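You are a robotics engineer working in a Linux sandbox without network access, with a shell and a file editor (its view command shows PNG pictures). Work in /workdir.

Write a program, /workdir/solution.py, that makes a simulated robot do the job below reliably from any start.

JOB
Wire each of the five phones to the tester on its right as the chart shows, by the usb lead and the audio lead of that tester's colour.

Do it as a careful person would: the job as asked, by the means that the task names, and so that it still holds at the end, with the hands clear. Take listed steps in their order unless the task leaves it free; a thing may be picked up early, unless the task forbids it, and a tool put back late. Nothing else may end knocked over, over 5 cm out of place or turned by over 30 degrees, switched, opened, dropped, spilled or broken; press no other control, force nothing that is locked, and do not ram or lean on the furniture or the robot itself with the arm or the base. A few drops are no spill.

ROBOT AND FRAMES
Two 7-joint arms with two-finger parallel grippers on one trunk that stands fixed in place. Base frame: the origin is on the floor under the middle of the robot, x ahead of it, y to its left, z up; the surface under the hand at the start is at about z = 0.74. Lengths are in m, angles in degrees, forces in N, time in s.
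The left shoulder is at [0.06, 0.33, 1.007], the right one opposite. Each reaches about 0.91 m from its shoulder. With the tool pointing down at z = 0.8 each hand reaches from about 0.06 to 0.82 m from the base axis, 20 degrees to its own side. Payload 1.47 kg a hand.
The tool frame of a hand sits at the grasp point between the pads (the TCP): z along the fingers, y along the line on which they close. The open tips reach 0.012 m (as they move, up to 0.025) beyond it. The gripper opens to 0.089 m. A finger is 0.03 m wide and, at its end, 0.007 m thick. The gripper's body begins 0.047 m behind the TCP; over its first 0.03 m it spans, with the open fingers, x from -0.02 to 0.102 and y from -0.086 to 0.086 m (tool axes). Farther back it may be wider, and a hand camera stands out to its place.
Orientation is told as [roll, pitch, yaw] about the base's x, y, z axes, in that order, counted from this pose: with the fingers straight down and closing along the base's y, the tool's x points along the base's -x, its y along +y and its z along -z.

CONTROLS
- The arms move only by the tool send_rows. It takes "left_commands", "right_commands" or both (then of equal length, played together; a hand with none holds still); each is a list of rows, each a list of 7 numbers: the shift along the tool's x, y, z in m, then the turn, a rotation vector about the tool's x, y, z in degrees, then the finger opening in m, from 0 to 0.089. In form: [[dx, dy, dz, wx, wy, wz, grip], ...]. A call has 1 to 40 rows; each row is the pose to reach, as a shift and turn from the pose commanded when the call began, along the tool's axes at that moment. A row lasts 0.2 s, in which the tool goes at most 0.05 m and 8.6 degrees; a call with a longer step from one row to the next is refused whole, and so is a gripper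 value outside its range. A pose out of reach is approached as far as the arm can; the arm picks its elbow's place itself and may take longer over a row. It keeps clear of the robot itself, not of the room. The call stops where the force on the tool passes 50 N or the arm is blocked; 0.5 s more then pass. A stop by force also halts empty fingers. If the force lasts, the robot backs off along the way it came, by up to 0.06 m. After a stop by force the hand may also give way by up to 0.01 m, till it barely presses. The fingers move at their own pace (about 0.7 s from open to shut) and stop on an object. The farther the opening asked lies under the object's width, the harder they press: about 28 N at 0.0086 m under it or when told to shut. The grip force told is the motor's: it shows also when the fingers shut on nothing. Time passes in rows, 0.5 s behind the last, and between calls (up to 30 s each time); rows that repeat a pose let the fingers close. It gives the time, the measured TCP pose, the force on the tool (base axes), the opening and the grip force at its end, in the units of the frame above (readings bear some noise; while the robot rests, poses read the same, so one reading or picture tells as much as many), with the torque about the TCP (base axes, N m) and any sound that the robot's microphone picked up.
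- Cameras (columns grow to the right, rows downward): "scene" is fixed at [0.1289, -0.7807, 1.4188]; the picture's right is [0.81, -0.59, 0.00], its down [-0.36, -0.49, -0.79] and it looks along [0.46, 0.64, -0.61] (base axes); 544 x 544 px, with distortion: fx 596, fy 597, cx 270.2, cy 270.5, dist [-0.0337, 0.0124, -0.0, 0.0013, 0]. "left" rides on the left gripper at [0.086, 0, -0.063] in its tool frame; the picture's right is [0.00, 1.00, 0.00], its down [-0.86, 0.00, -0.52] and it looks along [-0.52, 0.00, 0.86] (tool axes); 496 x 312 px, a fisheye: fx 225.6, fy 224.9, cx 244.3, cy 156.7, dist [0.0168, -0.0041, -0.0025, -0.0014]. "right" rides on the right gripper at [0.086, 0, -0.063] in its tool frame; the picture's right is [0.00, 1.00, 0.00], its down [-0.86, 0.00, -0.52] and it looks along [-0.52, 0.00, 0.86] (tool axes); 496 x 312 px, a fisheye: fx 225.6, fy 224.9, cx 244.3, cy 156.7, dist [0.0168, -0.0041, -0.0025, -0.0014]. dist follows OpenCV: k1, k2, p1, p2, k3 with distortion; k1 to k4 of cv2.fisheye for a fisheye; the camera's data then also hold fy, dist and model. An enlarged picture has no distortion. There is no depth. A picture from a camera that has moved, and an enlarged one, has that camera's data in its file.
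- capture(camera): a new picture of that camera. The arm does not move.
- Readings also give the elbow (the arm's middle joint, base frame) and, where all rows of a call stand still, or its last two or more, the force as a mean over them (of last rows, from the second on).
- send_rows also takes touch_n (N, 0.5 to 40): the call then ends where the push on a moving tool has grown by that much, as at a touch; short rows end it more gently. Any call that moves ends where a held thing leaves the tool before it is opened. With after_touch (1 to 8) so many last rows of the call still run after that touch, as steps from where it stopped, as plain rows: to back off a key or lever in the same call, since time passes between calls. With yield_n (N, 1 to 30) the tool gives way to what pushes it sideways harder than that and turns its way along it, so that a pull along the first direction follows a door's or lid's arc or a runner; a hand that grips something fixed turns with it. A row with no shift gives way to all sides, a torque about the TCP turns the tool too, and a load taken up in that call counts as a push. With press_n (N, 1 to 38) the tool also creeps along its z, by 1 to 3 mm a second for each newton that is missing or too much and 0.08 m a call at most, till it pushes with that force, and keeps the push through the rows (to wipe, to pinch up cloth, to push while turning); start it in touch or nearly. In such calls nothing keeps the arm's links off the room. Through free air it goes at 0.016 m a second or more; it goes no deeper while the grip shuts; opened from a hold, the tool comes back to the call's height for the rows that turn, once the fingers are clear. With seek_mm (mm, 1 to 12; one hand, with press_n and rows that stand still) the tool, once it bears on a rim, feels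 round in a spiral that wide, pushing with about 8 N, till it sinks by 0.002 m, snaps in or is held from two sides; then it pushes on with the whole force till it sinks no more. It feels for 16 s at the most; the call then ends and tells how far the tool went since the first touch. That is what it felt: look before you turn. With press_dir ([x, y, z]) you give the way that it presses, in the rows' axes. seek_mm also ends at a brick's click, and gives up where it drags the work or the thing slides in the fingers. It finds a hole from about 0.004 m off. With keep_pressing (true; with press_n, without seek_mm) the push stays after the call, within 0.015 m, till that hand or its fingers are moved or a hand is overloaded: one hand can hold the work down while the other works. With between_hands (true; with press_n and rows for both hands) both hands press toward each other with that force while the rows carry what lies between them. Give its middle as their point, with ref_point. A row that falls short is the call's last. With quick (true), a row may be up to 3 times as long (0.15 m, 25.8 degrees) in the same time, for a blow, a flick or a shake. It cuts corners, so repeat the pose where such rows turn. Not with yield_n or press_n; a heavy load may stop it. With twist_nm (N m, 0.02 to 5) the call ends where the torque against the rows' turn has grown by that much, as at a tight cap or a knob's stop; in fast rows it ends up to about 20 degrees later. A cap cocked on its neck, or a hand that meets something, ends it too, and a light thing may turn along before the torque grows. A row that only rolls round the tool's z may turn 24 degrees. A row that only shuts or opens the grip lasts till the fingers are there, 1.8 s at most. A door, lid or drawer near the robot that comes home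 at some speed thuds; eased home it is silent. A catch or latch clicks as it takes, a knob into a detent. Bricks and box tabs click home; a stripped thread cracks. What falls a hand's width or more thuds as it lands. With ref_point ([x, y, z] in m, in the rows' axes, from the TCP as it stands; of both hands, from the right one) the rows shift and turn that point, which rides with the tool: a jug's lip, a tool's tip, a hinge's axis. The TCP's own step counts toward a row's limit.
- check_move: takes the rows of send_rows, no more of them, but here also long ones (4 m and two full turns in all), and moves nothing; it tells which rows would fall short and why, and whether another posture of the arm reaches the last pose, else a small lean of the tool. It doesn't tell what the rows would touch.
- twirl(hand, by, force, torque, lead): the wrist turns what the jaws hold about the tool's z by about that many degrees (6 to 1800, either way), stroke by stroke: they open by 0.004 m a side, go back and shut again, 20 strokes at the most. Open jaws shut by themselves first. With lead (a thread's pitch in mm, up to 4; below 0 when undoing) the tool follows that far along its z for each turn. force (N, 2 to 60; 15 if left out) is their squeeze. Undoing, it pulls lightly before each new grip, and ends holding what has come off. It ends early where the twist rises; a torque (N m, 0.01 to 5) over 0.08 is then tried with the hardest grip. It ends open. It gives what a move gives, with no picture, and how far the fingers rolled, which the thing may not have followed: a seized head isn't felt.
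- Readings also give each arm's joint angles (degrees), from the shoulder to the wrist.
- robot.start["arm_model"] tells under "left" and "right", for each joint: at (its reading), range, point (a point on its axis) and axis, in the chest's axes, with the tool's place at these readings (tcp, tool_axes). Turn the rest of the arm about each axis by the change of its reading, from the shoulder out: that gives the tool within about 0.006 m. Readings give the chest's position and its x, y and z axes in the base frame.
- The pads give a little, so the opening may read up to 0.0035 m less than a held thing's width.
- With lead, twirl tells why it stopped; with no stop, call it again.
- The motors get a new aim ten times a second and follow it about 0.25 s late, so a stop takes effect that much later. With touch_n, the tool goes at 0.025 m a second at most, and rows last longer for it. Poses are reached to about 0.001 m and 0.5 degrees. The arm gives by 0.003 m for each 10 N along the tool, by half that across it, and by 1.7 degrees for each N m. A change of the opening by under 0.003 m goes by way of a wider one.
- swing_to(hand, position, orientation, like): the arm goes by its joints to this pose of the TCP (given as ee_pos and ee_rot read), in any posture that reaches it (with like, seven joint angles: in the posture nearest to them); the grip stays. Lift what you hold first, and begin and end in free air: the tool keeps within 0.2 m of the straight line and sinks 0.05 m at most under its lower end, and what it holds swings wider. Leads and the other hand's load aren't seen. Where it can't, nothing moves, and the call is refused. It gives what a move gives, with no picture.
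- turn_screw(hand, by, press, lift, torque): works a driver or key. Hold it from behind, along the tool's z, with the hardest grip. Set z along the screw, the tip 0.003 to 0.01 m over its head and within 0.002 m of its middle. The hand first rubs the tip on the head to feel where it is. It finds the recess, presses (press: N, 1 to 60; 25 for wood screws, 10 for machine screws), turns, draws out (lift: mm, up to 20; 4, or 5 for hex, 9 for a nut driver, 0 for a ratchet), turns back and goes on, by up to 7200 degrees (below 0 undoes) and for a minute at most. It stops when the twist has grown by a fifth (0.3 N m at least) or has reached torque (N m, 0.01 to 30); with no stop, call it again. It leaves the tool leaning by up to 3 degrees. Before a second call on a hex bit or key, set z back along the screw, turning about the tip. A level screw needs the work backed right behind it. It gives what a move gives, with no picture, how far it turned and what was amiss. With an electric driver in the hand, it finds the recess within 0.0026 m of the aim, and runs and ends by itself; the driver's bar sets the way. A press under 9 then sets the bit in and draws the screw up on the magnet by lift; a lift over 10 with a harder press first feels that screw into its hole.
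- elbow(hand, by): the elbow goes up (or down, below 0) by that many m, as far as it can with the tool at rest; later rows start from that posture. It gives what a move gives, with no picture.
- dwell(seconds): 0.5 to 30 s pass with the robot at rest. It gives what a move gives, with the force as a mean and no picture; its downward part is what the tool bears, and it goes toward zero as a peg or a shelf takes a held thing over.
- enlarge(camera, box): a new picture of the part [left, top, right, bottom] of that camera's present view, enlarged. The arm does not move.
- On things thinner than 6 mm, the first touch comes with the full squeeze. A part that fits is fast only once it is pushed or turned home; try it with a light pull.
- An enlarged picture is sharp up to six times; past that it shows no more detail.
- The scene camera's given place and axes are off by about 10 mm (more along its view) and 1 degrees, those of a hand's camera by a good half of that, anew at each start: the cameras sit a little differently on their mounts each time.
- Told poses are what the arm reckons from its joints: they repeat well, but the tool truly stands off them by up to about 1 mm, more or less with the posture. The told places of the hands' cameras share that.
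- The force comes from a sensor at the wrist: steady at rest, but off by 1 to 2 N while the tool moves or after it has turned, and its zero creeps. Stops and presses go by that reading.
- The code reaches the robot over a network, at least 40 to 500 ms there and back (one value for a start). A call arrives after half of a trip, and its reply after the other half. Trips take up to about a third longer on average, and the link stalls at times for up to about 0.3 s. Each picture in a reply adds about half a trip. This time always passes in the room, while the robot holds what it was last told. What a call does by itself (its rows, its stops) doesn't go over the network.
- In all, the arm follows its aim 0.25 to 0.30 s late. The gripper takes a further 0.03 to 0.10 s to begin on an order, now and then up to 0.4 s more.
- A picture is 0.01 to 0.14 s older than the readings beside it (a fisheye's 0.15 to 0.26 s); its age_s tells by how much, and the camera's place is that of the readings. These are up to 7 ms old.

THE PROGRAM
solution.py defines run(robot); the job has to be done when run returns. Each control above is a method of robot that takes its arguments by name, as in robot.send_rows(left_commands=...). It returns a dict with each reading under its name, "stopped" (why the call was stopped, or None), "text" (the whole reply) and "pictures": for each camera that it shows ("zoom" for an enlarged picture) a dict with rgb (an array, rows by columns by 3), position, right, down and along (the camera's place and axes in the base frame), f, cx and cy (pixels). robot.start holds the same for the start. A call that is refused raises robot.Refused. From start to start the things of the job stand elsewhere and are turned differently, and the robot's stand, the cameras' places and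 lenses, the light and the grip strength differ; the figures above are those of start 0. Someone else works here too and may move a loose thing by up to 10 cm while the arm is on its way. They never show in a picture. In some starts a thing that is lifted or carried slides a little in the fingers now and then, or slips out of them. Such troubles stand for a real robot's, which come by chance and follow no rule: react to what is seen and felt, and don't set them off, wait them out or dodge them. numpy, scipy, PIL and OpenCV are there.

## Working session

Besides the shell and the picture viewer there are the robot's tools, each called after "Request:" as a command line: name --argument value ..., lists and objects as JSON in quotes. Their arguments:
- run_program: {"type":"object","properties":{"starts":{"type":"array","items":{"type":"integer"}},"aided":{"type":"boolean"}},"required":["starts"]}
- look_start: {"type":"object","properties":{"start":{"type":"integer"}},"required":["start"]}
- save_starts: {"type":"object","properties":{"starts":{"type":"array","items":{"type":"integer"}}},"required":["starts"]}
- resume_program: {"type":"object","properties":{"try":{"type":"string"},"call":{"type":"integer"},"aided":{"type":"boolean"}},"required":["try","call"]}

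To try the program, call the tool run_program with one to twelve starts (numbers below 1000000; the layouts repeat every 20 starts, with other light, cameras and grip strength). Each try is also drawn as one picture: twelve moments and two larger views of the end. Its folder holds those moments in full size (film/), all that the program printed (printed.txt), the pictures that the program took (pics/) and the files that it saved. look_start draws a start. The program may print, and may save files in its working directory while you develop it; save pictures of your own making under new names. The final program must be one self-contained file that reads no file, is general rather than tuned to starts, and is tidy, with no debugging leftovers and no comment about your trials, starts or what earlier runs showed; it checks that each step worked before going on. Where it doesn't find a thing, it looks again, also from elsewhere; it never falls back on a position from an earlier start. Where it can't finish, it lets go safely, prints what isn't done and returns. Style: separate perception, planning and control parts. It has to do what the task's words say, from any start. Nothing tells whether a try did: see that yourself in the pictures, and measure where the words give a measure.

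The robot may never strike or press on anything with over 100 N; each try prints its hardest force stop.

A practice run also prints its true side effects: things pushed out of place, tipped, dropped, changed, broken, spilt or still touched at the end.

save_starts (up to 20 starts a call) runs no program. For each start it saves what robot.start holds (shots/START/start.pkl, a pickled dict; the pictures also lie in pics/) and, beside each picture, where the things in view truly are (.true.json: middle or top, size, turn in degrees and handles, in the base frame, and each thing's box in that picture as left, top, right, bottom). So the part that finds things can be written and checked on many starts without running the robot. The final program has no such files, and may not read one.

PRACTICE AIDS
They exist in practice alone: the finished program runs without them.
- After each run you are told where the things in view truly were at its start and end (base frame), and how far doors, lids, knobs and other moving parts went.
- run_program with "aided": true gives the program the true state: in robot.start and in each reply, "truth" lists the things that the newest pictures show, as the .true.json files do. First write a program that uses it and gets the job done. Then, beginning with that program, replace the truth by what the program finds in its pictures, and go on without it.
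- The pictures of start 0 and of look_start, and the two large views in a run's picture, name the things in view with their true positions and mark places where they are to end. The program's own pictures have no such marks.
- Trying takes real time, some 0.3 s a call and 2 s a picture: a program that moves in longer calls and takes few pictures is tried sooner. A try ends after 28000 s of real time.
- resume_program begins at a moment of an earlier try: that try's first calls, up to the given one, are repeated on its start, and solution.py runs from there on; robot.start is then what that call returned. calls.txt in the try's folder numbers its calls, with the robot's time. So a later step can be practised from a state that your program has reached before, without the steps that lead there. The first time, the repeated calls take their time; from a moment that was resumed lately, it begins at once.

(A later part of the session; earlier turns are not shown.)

View /workdir/tmp/a.png

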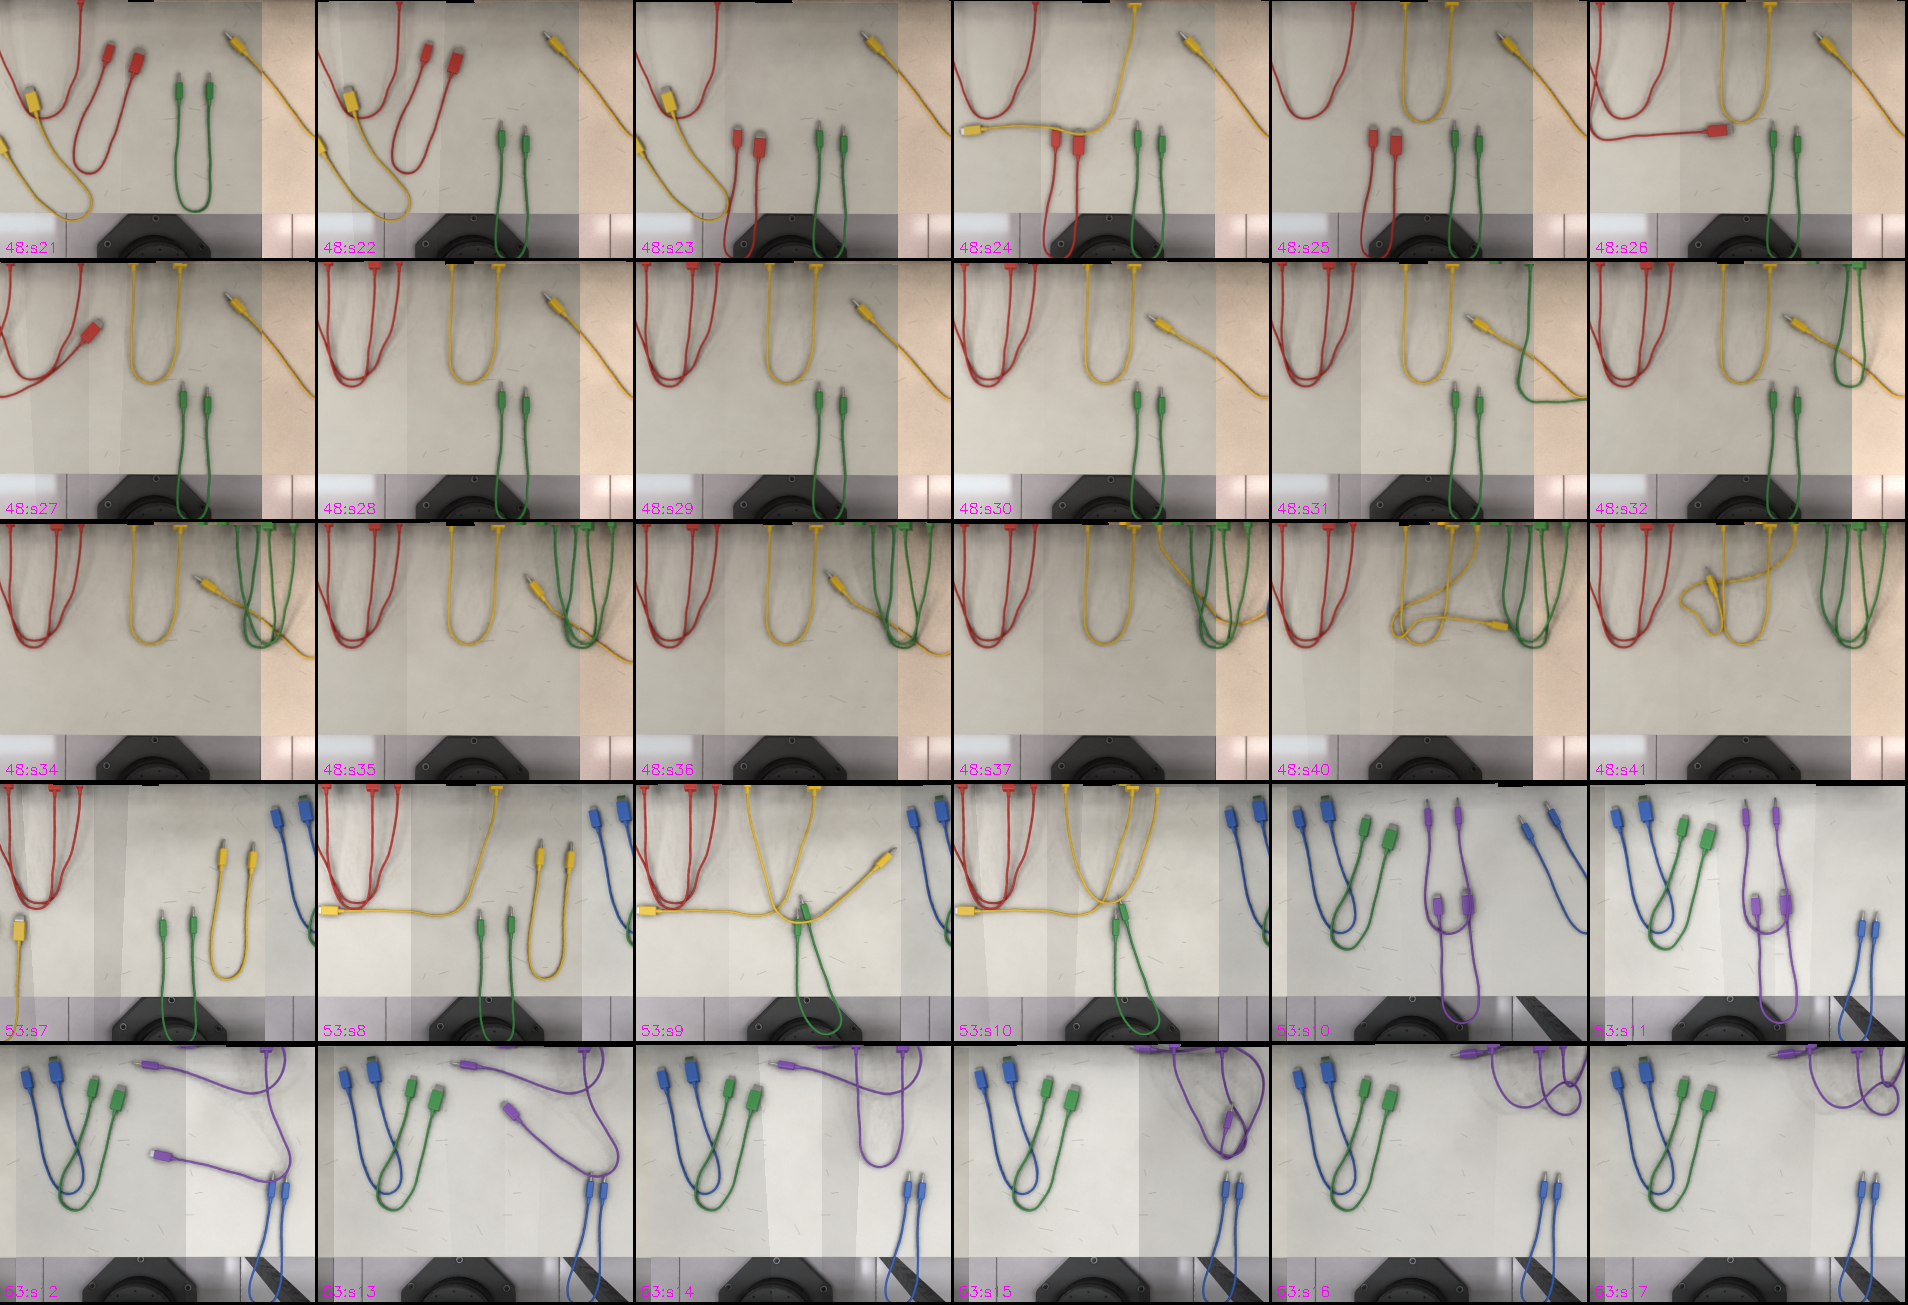

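```bash
cd /workdir && wc -l src/* && cat src/00_head.py && cat src/40_plan.py
```

```text
  149 src/00_head.py
  124 src/10_view.py
  126 src/20_rack.py
  314 src/30_leads.py
  455 src/40_plan.py
  188 src/50_control.py
  347 src/60_skills.py
 1703 total
"""Wires five phones to their testers with the usb and audio leads of each tester's colour.

Each lead is lifted by its bend, which frees it from the others, and laid down in front of its
station; then its plugs are picked up one by one and pushed home. The file has four parts:
the model of the things, perception, planning and control; run() at the end ties them together.

Lengths are in m and angles in radians. Once the rack of stations is found, all places are told
in its frame: the origin lies on the table under the middle of the sockets' face, the first axis
points into the sockets, the second to the left and the third up. A place on the table is a
complex number, ahead + 1j * left, so that multiplying by heading(angle) turns it.
"""
from collections import Counter, defaultdict
from dataclasses import dataclass, field, replace
from functools import cache, cached_property, reduce
from itertools import combinations, product

import cv2
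import numpy as np
from scipy import ndimage
from scipy.optimize import least_squares
from scipy.spatial.transform import Rotation

# ======================================================================================
# Model: the robot and the things of the job
# ======================================================================================

MM = 0.001
DEG = np.pi / 180
UP = np.array([0.0, 0.0, 1.0])

SIDES = {"left": 1, "right": -1}
TOOL_DOWN = np.diag([-1.0, 1.0, -1.0])
FINGER_REACH = 0.026        # from the TCP to the tips of nearly shut fingers
FINGER_HALF_WIDTH = 0.015
FINGER_THICKNESS = 0.007
WIDE_OPEN = 0.089
NOMINAL_TABLE_Z = 0.74

PAINTS = {"red": (3, 0.68), "yellow": (48, 0.75), "green": (129, 0.52), "blue": (220, 0.66), "purple": (270, 0.54)}
COLOURS = list(PAINTS)      # each paint is told by its hue in degrees and its saturation

CABLE_LENGTH = 0.32
CABLE_RADIUS = 0.0015
RELIEF_LENGTH = 0.009       # of the sleeve between a plug's body and its cable
SLEEVE_RADIUS = 0.0028
BODY_HEIGHT = 0.0076
EDGE_RADIUS = 0.002         # of a plug's body


@dataclass(frozen=True)
class PlugShape:
    width: float
    length: float
    pin_length: float
    mouth: tuple            # half the width and half the height of its socket's mouth
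    held_length: float      # of its outline, as the hand's camera sees it lying level in the fingers
    seated_length: float    # by which its body stands out from the face when it is home


PLUGS = {
    "small": PlugShape(0.0122, 0.0225, 0.007, (0.00475, 0.00185), 0.0242, 0.0225),
    "wide": PlugShape(0.0158, 0.026, 0.009, (0.00655, 0.00285), 0.0285, 0.026),
    "audio": PlugShape(0.0095, 0.0225, 0.014, (0.0023, 0.0023), 0.0231, 0.0211),
}

# For each lead: the device, the kind of plug and the offset to the left of the station's middle.
WIRING = {
    "usb": (("phone", "small", 0.0323), ("tester", "wide", -0.0265)),
    "audio": (("phone", "audio", 0.0584), ("tester", "audio", -0.0584)),
}
SOCKET_HEIGHT = 0.0358
SOCKET_RIM = 0.0007
STATION_PITCH = 0.158
PLATE_FRONT = -0.009        # the rack's base plate stands out in front of the face
TABLE_FRONT, TABLE_HALF_WIDTH = -0.3, 0.43
TESTER_OFFSET, TESTER_WIDTH, TESTER_LENGTH, TESTER_TOP = -0.0425, 0.064, 0.115, 0.049


@dataclass(frozen=True)
class Socket:
    colour: str
    lead: str
    device: str
    kind: str
    left: float

    @property
    def key(self):
        return self.colour, self.lead

    @property
    def point(self):
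        return above(1j * self.left, SOCKET_HEIGHT)

    def __str__(self):
        return f"{self.colour} {self.lead} lead into the {self.device}"


def sockets_of(colours):
    """All sockets of a rack whose testers have these colours from left to right."""
    return [Socket(colour, lead, device, kind, ((len(colours) - 1) / 2 - index) * STATION_PITCH + offset)
            for index, colour in enumerate(colours)
            for lead, ends in WIRING.items() for device, kind, offset in ends]


@dataclass(frozen=True)
class Frame:
    """A level frame, given by its origin and yaw in the robot's base frame."""
    origin: np.ndarray
    yaw: float = 0.0

    def to_base(self, points):
        return self.origin + np.asarray(points, float) @ turn(yaw=self.yaw).T

    def from_base(self, points):
        return (np.asarray(points, float) - self.origin) @ turn(yaw=self.yaw)


def heading(angle):
    return np.exp(1j * np.asarray(angle))


def wrap(angle):
    return (angle + np.pi) % (2 * np.pi) - np.pi


def turn(roll=0.0, pitch=0.0, yaw=0.0):
    return Rotation.from_euler("xyz", [roll, pitch, yaw]).as_matrix()


def lattice(aheads, lefts):
    """All places with one of these distances ahead and one of these to the left."""
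    return (np.reshape(aheads, (-1, 1)) + 1j * np.asarray(lefts)).ravel()


def rectangle(back, front, half_width):
    """The corners of a rectangle that lies along the first axis."""
    return lattice([back, front], [-half_width, half_width])[[0, 1, 3, 2]]


def above(places, height):
    """The points at that height over places on the table."""
    return np.stack(np.broadcast_arrays(np.real(places), np.imag(places), height), axis=-1)


def under(point):
    return complex(point[0], point[1])


# ======================================================================================
# Planning: reach
# ======================================================================================

SHOULDER = np.array([0.06, 0.33, 1.007])
WRIST_HEIGHT = 0.273        # above the finger tips
WRIST_RANGE = (0.25, 0.694)     # of its level distance from the shoulder


def pose_at(place, height, yaw=0.0, pitch=0.0, roll=0.0):
    return np.array([place.real, place.imag, height, roll, pitch, yaw], float)


def own_yaw(side, yaw):
    """That yaw, counted within the range through which this hand's wrist can turn."""
    middle = SIDES[side] * 115 * DEG
    return middle + wrap(yaw - middle)


@dataclass
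class Arm:
    """What one arm can reach near the table."""
    side: str
    frame: Frame

    @property
    def sign(self):
        return SIDES[self.side]

    def outwards(self, place):
        """How far a place lies out to this arm's own side."""
        return self.sign * self.frame.to_base(above(place, 0))[..., 1]

    def reaches(self, places, yaw=0.0, pitch=0.0):
        shoulder = under(self.frame.from_base(SHOULDER * [1, self.sign, 1]))
        distances = np.abs(places + WRIST_HEIGHT * np.sin(pitch) * heading(yaw) - shoulder)
        return (WRIST_RANGE[0] < distances) & (distances < WRIST_RANGE[1])

    def least_turn(self, place):
        """The wrist turns far to its own side, but to the other only this far, and less the farther out it is."""
        return max(-50 + 92 * self.outwards(place), -45) * DEG

    def lean_at(self, place):
        """The least pitch towards the robot at which the hand reaches a place near it, or None."""
        return next((pitch for pitch in np.arange(16) * DEG if self.reaches(place, 0, pitch)), None)

    def flip_for(self, place, yaw):
        """The turn, none or a half, that lets the hand lie along that yaw."""
        return 0.0 if self.sign * wrap(yaw) > self.least_turn(place) else self.sign * np.pi

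    def way_to_hold(self, plug, socket):
        """The yaw and the pitch at which the hand can take a plug and bring it home, or None."""
        turned, least = self.sign * own_yaw(self.side, plug.yaw), self.least_turn(plug.middle)
        if not least - 15 * DEG < turned < 170 * DEG:
            return None
        yaw = self.sign * max(turned, least)
        return next(((yaw, pitch) for pitch in self.pitches_at(socket) if self.reaches(plug.middle, yaw, pitch)), None)

    def pitches_at(self, socket):
        """The pitches at which the hand reaches a socket, the most upright first."""
        return [pitch for pitch in np.arange(0, -13, -1) * DEG if self.reaches(1j * socket.left - GRASP_BACK, 0, pitch)]


# ======================================================================================
# Planning: grasps
# ======================================================================================

GRASP_BACK = 0.018          # from a plug body's front to the middle of the fingers
OVER_CABLES = 0.003         # a height at which the finger tips pass over cables and still get a plug


@dataclass
class Grasp:
    """Where and how far the finger tips go down, along which way the thing lies between them, and how open they are."""
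    place: complex
    yaw: float
    opening: float
    height: float = None    # None: till they feel the table
    pitch: float = 0.0

    def pose(self, height):
        """The pose in which the lowest corners of the finger tips are at that height."""
        corner = FINGER_HALF_WIDTH * np.sin(abs(self.pitch))
        return pose_at(self.place, height + corner, self.yaw, self.pitch)


class Room:
    """What is in the way on the table: cables, and solid things such as plugs and the rack."""

    def __init__(self, table, seated, leaving=None):
        """The lead that is leaving does not count."""
        grid = self.grid = table.grid
        thin = (table.strengths > 0.4).astype(np.uint8)
        solids = (grid.places.real > PLATE_FRONT).astype(np.uint8)
        for plug in (plug for colour in COLOURS for plug in table.plugs(colour)):
            own = thin[COLOURS.index(plug.colour)]
            grid.paint(own, plug.outline(2.5 * MM), value=0)
            grid.paint(own, [plug.middle, plug.tail], 9 * MM, value=0)
            if not (leaving and plug in leaving.plugs):
                grid.paint(solids, plug.outline())
                grid.paint(solids, plug.pin_outline())
        for path in leaving.paths if leaving else []:
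            grid.paint(thin[COLOURS.index(leaving.key[0])], path, 8 * MM, value=0)
        for socket in seated:
            shape = PLUGS[socket.kind]
            grid.paint(solids, 1j * socket.left + rectangle(-shape.length, 0, shape.width / 2))
            grid.paint(solids, lattice([0, -0.05], [socket.left]), 4 * MM)
        cables = thin.max(axis=0)
        solids |= cv2.morphologyEx(cables, cv2.MORPH_OPEN, disc(grid.cells(4 * MM)))
        self.cables, self.solids = np.float32(cables), np.float32(solids)

    @cached_property
    def distances(self):
        return [cv2.distanceTransform(np.uint8(mask == 0), cv2.DIST_L2, 3) * np.float32(self.grid.cell)
                for mask in (self.solids, self.cables)]

    def crowding(self, places):
        """The cost of laying a plug on these places (last axis), for want of room round it."""
        from_solids, from_cables = (self.grid.read(distances, places).min(axis=-1) for distances in self.distances)
        from_edge = TABLE_HALF_WIDTH - np.abs(places.imag).max(axis=-1)
        return sum(cost * np.square(1 - np.minimum(distance / wanted, 1))
                   for cost, distance, wanted in [(20, from_solids, 0.028), (4, from_cables, 0.016), (20, from_edge, 0.035)])

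    def grasp_round(self, outline, place, yaw, margins):
        """A grasp that leaves margins to the right and left of an outline, and the shares of the
        fingers' way that solid things and cables take up."""
        lefts = ((outline - place) / heading(yaw)).imag
        edges, sides = np.array([lefts.min(), lefts.max()]), np.array([-1, 1])
        opened = edges + sides * margins
        swept = np.linspace(edges + sides * 1.3 * MM, opened + sides * (FINGER_THICKNESS + MM), 7).ravel()
        swept = place + lattice(np.linspace(-FINGER_HALF_WIDTH, FINGER_HALF_WIDTH, 13), swept) * heading(yaw)
        shares = (np.mean(self.grid.read(mask, swept) > 0.5) for mask in (self.solids, self.cables))
        return Grasp(place + 1j * opened.mean() * heading(yaw), yaw, np.ptp(opened)), *shares


def plug_grasp(plug, yaw, room):
    """The cost and the best grasp of a plug's body at that yaw; the grasp is None if there is no room for any."""
    outline = replace(plug, width=max(plug.width, PLUGS[plug.kind].width)).outline()
    best = np.inf, None
    for back, *margins in product([0, 4 * MM], *[[4.5 * MM, 3 * MM, 1.5 * MM]] * 2):
        grasp, solids, cables = room.grasp_round(outline, plug.at(plug.length / 2 - GRASP_BACK - back), yaw, margins)
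        cost = (back + 9 * MM - sum(margins)) / 0.012 + (cables > 0) + 8 * cables
        if not solids and cost < best[0]:
            best = cost, replace(grasp, height=OVER_CABLES if cables else None)
    return best


def cable_grasps(path, indices, room):
    """Yields (cost, index, grasp) for grasps at points of a cable's path; their yaws point to its start."""
    for index, skew in product(indices, np.array([0, -15, 15]) * DEG):
        held = path[max(index - 4, 0):index + 5]
        yaw = np.angle(held[0] - held[-1]) + skew
        outline = np.add.outer(held, 2.5j * MM * heading(yaw) * np.array([-1, 1]))
        grasp, solids, cables = room.grasp_round(outline, path[index], yaw, np.array([2.5 * MM] * 2))
        if not solids:
            yield 2 * abs(skew) + 6 * (cables > 0) + 40 * cables, index, grasp


def is_covered(table, plug):
    """Whether a cable of another colour lies on a plug's body."""
    places = plug.at(lattice(np.linspace(-0.45, 0.45, 12) * plug.length, np.array([-0.15, 0.15]) * plug.width))
    return table.cover(plug.colour, places).max() > 0.5


def crossings_over(table, lead, leads):
    """How many cables lie across a lead. One of its own colour may as well lie under it, and counts half."""
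    path = lead.paths[0]
    places = np.interp(np.arange(0, len(path) - 1, 0.25), range(len(path)), path)
    twins = [other.paths[0] for other in leads if other is not lead and other.key[0] == lead.key[0]]
    return (ndimage.label(table.cover(lead.key[0], places) > 0.5)[1]
            + sum(ndimage.label(np.abs(places[:, None] - twin).min(axis=1) < 3 * MM)[1] for twin in twins) / 2)


# ======================================================================================
# Planning: the next step
# ======================================================================================

CARRY_HEIGHT = 0.046        # of the finger tips that carry a plug
DRAG_HEIGHT = 0.012         # of the finger tips that drag a cable
LANDING_GAP = 0.081         # between the plugs of a lead that is laid down by its bend
LOOP_REACH = 0.18           # from the face, of a lead that is plugged in
PARKING_LINE = -0.19        # for the fronts of plugs that wait till the loops are laid
STEPS_PER_LEAD = 14
FAIR_RISK = 6
COVERING_COST = 16          # for a loose plug on which another station's loop comes to lie


@dataclass
class PlugIn:
    """Take a loose plug to its socket."""
    arm: Arm
    end: End
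    refuge: complex = None  # a free place for it, should it not go in

    @property
    def tag(self):
        return self.end.socket, self.arm.side


@dataclass
class Move:
    """Take a lead by its cable or a plug, and lay it down where it is easier to plug in."""
< truncated lines 361-374 >
... setbacks: Counter = field(default_factory=Counter)  # in plugging in, since it was last moved
    landings: list = field(default_factory=list)
    failed_grasps: list = field(default_factory=list)


def nearness(places, spots, radius=0.012):
    """About 1 for each of the spots that lies at a place, fading with the distance."""
    return sum(np.exp(-np.abs((places - spot) / radius) ** 2) for spot in spots)


def cheapest(offers):
    """The cheapest of offers (cost, step, ...)."""
    return min(offers, key=lambda offer: offer[0], default=(np.inf, None))


class Planner:
    """Keeps count of what is done and what was tried, and picks the next step from a look at the table."""

    def __init__(self, sockets, frame):
        self.sockets, self.seated = sockets, set()
        self.arms = [Arm(side, frame) for side in SIDES]
        self.records = defaultdict(Record)

    @property
    def open_sockets(self):
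        return [socket for socket in self.sockets if socket not in self.seated]

    def note(self, step, worked):
        record = self.records[step.end.socket.key]
        record.steps += 1
        if isinstance(step, PlugIn) and worked:
            self.seated.add(step.end.socket)
        elif isinstance(step, PlugIn):
            record.setbacks[step.tag] += 1
        elif worked:
            record.landings.append(step.landing)
            record.setbacks.clear()
        else:
            record.failed_grasps.append(step.grasp.place)

    def next_step(self, table):
        """The most promising step, or None. A lead is plugged in from where it lies while that is safe,
        or else moved; but first the leads on which its loop would fall are parked."""
        leads = [lead for colour in COLOURS for lead in table.leads(colour, self.sockets, self.seated) if lead.paths]
        movable = [lead for lead in leads if self.records[lead.key].steps < STEPS_PER_LEAD]
        crossings = {lead: crossings_over(table, lead, leads) for lead in leads}
        room, offers = Room(table, self.seated), []

        @cache
        def parking_of(lead):
            cost, step = cheapest(self.parkings(room, Room(table, self.seated, lead), lead) if lead in movable else [])
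            return cost + 5 * crossings[lead], step

        for lead in movable:
            cost, step = cheapest(self.plug_ins(table, room, lead))
            cost += 2.5 * crossings[lead] * (len(lead.ends) == 2)
            if cost > FAIR_RISK:
                cost, step = cheapest([(cost, step), *self.moves(table, room, lead)])
            own = cost  #DBG
            clearings = []
            for other in (other for other in leads if other is not lead):
                harm = self.covering(lead, other)
                if harm > FAIR_RISK and parking_of(other)[0] < harm:
                    harm = parking_of(other)[0]
                    clearings.append(parking_of(other))
                cost += harm + self.sweeping(lead, other)
            if step:
                offers.append((cost - 6 * (len(lead.ends) == 1), cheapest(clearings)[1] or step, lead))
                offers[-1] += ('%s%.0f%s' % (short(step), own, ''.join('+%s%.0f' % (short(s), c) for c, s in clearings)),)  #DBG
        log('leads', [(l.key[0][0] + l.key[1][0], [e.plug and (cmm(e.plug.middle), round(e.plug.yaw / DEG)) for e in l.ends]) for l in leads if self.records[l.key].steps or not l.whole])  #DBG
        log('offers', ' '.join('%s:%.1f' % (o[3], o[0]) for o in sorted(offers, key=lambda o: o[0])))  #DBG
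        offers = [o[:3] for o in offers]  #DBG
        if not offers:
            return None
        _, step, lead = cheapest(offers)
        if isinstance(step, PlugIn):
            places, costs = self.landings_of_end(lead, step.end, Room(table, self.seated, lead))
            step.refuge = places[np.argmin(costs + 100 * ~step.arm.reaches(places))]
        return step

    def mouths_of(self, lead):
        return 1j * np.array([socket.left for socket in self.sockets if socket.key == lead.key])

    def covering(self, lead, other):
        """The cost of the other lead's loose plugs that a lead's loop will come to lie on."""
        mouths = self.mouths_of(lead)
        cost = COVERING_COST if other.key[0] != lead.key[0] else 2.5
        offsets = np.array([[plug.front, plug.tail] for plug in other.plugs], complex).reshape(-1, 2) - mouths.mean()
        half_widths = np.interp(offsets.real, [-LOOP_REACH, 0], [0.06, np.ptp(mouths.imag) / 2 + 0.026])
        depths = np.minimum(half_widths - np.abs(offsets.imag), offsets.real + LOOP_REACH).max(axis=1)
        return cost * np.clip(depths / 0.015, 0, 1).sum()

    def sweeping(self, lead, other):
        """The cost of the other lead's loose plugs that a lead's cable passes over on the way to its sockets."""
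        mouths = self.mouths_of(lead)
        passed = np.concatenate([*lead.paths, mouths, [mouths.mean() - LOOP_REACH + 0.02]])
        hull = cv2.convexHull(np.float32(above(passed, 0)[:, :2]))
        depths = [cv2.pointPolygonTest(hull, (plug.middle.real, plug.middle.imag), True) for plug in other.plugs]
        return np.clip(np.divide(depths, 0.02) + 0.5, 0, 1).sum()

    # ---- Plugging in

    def plug_ins(self, table, room, lead):
        """Yields (risk, step) for the ways to plug in an end of a lead from where it lies."""
        record = self.records[lead.key]
        for end, arm in product(lead.ends, self.arms):
            hold = end.plug and arm.way_to_hold(end.plug, end.socket)
            risk, grasp = plug_grasp(end.plug, hold[0], room) if hold else (0, None)
            if grasp is None:
                continue
            step = PlugIn(arm, end)
            risk += (8 * is_covered(table, end.plug) + 3.5 * record.setbacks[step.tag] - 6 * hold[1]
                     + 4 * abs(wrap(hold[0] - end.plug.yaw)) + 5 * max(-arm.outwards(1j * end.socket.left), 0))
            for other in (other for other in lead.ends if other is not end):
                risk += self.risk_to_other_end(table, room, end, other)
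            yield risk, step

    @staticmethod
    def risk_to_other_end(table, room, end, other):
        """The other plug stays where it is and turns about; it must be easy to take afterwards."""
        if other.plug is None:
            return 10
        plugs = [plug for colour in COLOURS for plug in table.plugs(colour) if plug not in (end.plug, other.plug)]
        start = end.plug.middle
        way = 1j * end.socket.left - 0.06 - start
        share = np.clip(((other.plug.middle - start) / way).real, 0, 1)
        passes_it = share > 0 and (way.imag > 0) == (other.plug.middle.imag > start.imag) and abs(way.imag) > 0.02
        return (min(plug_grasp(other.plug, other.plug.yaw, room)[0], 9) / 1.5 + 7 * is_covered(table, other.plug)
                + 4 * nearness(other.plug.middle, [plug.middle for plug in plugs], 0.03) + 3 * passes_it)

    # ---- Moving a lead

    def moves(self, table, room, lead):
        """Lists (cost, step) for the ways to make a lead easier to plug in."""
        record, cleared = self.records[lead.key], Room(table, self.seated, lead)
        offers = [offer for end in lead.ends if end.path is not None for offer in self.shifts(table, room, cleared, lead, end)]
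        if len(lead.ends) == 2:
            offers += self.relays(room, cleared, lead)
        return [(cost + 3 * len(record.landings) + 5 * nearness(step.grasp.place, record.failed_grasps), step)
                for cost, step in offers]

    def landings(self, lead, aim, cleared, plug_lefts):
        """Places round an aim, and the cost of laying plugs down at these offsets from each."""
        places = lattice(np.arange(-0.17, -0.054, 0.005), aim.imag + np.arange(-0.12, 0.121, 0.004))
        costs = np.abs((places - aim) / 0.09) ** 2 + 3 * nearness(places, self.records[lead.key].landings)
        for left in plug_lefts:
            costs += cleared.crowding(places[:, None] + lattice(np.arange(-0.024, 0.021, 0.004), [left]))
        return places, costs

    def landings_of_end(self, lead, end, cleared):
        """The same for one plug, which should lie before its socket and away from its lead's other plug."""
        places, costs = self.landings(lead, 1j * end.socket.left - 0.08, cleared, [0])
        return places, costs + 20 * nearness(places, [plug.middle for plug in lead.plugs if plug is not end.plug], 0.03)

    def shifts(self, table, room, cleared, lead, end):
        """Yields (cost, step) for laying one end down so that it points at the rack. It is held by
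        the plug, or else by the cable behind it, and then first drawn out backwards."""
        plug = end.plug
        grasps = [(7 + cost + 0.25 * index, grasp, 2 * CABLE_RADIUS, 0.02 + index * TRACE_STEP, end.path[max(index - 8, 0):index + 9])
                  for cost, index, grasp in cable_grasps(end.path, range(2, 24), room)]
        if plug and not is_covered(table, plug):
            cost, grasp = plug_grasp(plug, plug.yaw, room)
            if grasp:
                piece = np.append(np.linspace(plug.middle, plug.tail, 5), end.path[1:6])
                grasps.append((4 + cost, grasp, PLUGS[plug.kind].width, abs(plug.middle - grasp.place), piece))

        places, costs = self.landings_of_end(lead, end, cleared)
        costs += 4 * (len(lead.ends) == 2)
        for (cost, grasp, width, to_plug, piece), arm in product(grasps, self.arms):
            fair = costs + np.where(arm.reaches(places - to_plug), np.abs(places - to_plug - grasp.place) / 0.1, np.inf)
            if arm.reaches(grasp.place) and fair.min() < np.inf:
                landing, yaw, last_yaw = places[fair.argmin()], wrap(grasp.yaw), arm.flip_for(grasp.place, grasp.yaw)
                by_plug = width > 2 * CABLE_RADIUS
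                height, drawn = (CARRY_HEIGHT, 0) if by_plug else (DRAG_HEIGHT, 0.03)
                way = [pose_at(grasp.place - drawn * heading(yaw), height, yaw + last_yaw), pose_at(landing - to_plug, height, last_yaw)]
                yield cost + fair.min() / 2, Move(arm, end, replace(grasp, yaw=yaw + last_yaw), width, piece, way, landing)

    def parkings(self, room, cleared, lead):
        """Yields (cost, step) for dragging a lead backwards by one leg, till its plugs lie beyond the
        reach of the loops. It keeps its shape, and swings round behind the fingers as a trailer does."""
        record = self.records[lead.key]
        if len(lead.plugs) < 2:
            return
        bodies = np.array([plug.at(lattice(np.arange(-0.04, 0.021, 0.005), [-0.005, 0.005])) for plug in lead.plugs])
        fronts = np.array([plug.front for plug in lead.plugs])
        for end in lead.ends:
            pivot = end.path[24]
            shifts = lattice([min(PARKING_LINE - fronts.real.max(), -0.01)], np.arange(-0.1, 0.101, 0.01))
            swings = wrap(np.angle(-shifts) - np.angle(end.plug.middle - pivot)) * (1 - np.exp(-np.abs(shifts) / 0.11))
            shifts += PARKING_LINE - (pivot + shifts[:, None] + np.outer(heading(swings), fronts - pivot)).real.max(axis=1)
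            costs = np.square(shifts.imag / 0.06) + 2 * np.abs(swings) + 3 * len(record.landings)
            for share, weight in [(0.5, 0.2), (0.75, 0.3), (1, 0.6)]:
                moved = pivot + share * shifts[:, None, None] + heading(share * swings)[:, None, None] * (bodies - pivot)
                costs += weight * cleared.crowding(moved).sum(axis=1)
            costs += cleared.crowding(moved.mean(axis=1) - 0.08 * heading(end.plug.yaw + swings)[:, None]) / 3
            for (cost, index, grasp), arm in product(cable_grasps(end.path, range(14, 33), room), self.arms):
                targets = pivot + shifts + heading(swings) * (grasp.place - pivot)
                fair = costs + 8 * (arm.outwards(targets) < 0) + 100 * (arm.outwards(targets) < -0.08)
                best, yaw = fair.argmin(), wrap(grasp.yaw)
                flip = max((arm.flip_for(grasp.place, yaw + swing) for swing in (0, swings[best])), key=abs)
                leans = arm.lean_at(grasp.place), arm.lean_at(targets[best])
                if None in leans or (flip and max(leans) > 8 * DEG):
                    continue
                first, last = np.cos(flip) * np.array(leans)
                way = [pose_at(grasp.place, DRAG_HEIGHT, yaw + flip, first),
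                       pose_at(targets[best], DRAG_HEIGHT, yaw + flip + swings[best], last)]
                step = Move(arm, end, replace(grasp, yaw=yaw + flip, pitch=first), 2 * CABLE_RADIUS,
                            end.path[index - 8:index + 9], way, fronts.mean() + shifts[best])
                yield (3 + cost + np.square((index - 26) / 8) + 8 * sum(leans) + abs(flip) / 3 + fair[best]
                       + 5 * nearness(grasp.place, record.failed_grasps)), step

    def relays(self, room, cleared, lead):
        """Yields (cost, step) for lifting a lead by its very middle, which frees it from the others,
        and laying it down on top of them. Lifted elsewhere, it would kink."""
        end = next(end for end in lead.ends if end.path is not None)
        path = end.path
        middle = (len(path) - 1) / 2 if lead.whole else CABLE_LENGTH / 2 / TRACE_STEP
        places, costs = self.landings(lead, self.mouths_of(lead).mean() - 0.07, cleared, [LANDING_GAP / 2, -LANDING_GAP / 2])
        quarter = np.linspace(0, np.pi / 2, 7)
        for (cost, index, grasp), arm in product(cable_grasps(path, range(int(middle) - 1, int(middle) + 3), room), self.arms):
            hang = (middle + abs(index - middle)) * TRACE_STEP + 0.015
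            touch_downs = places + 0.019
            fair = np.where(arm.reaches(touch_downs - hang) & arm.reaches(touch_downs) & (touch_downs.real - hang > -0.29), costs, np.inf)
            if not arm.reaches(grasp.place) or fair.min() == np.inf:
                continue
            touch_down = touch_downs[fair.argmin()]
            plugs = np.mean([plug.middle for plug in lead.plugs])
            lift_off = complex(np.clip(plugs.real, -0.22, -0.2), plugs.imag)
            inside = path[max(index - 16, 0):index + 17].mean() - grasp.place
            yaw = arm.sign * (15 * DEG + (arm.sign * grasp.yaw - 15 * DEG) % np.pi)
            last_yaw = own_yaw(arm.side, -np.copysign(np.pi / 2, (inside / heading(yaw)).imag))
            if arm.sign * last_yaw < 0:
                continue
            way = [*(pose_at(lift_off + (grasp.place - lift_off) * np.cos(angle), hang * np.sin(angle), yaw) for angle in quarter[1:]),
                   pose_at(lift_off, 1.25 * hang, yaw), pose_at(touch_down, 1.25 * hang, last_yaw),
                   *(pose_at(touch_down - hang * np.sin(angle), max(hang * np.cos(angle), 0.012), last_yaw) for angle in quarter)]
            step = Move(arm, end, replace(grasp, yaw=yaw), 2 * CABLE_RADIUS, path[max(index - 8, 0):index + 9], way, touch_down - 0.019)
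            yield 7 + cost + abs(index - middle) + 3 * (not lead.whole) + fair.min() / 2, step
```

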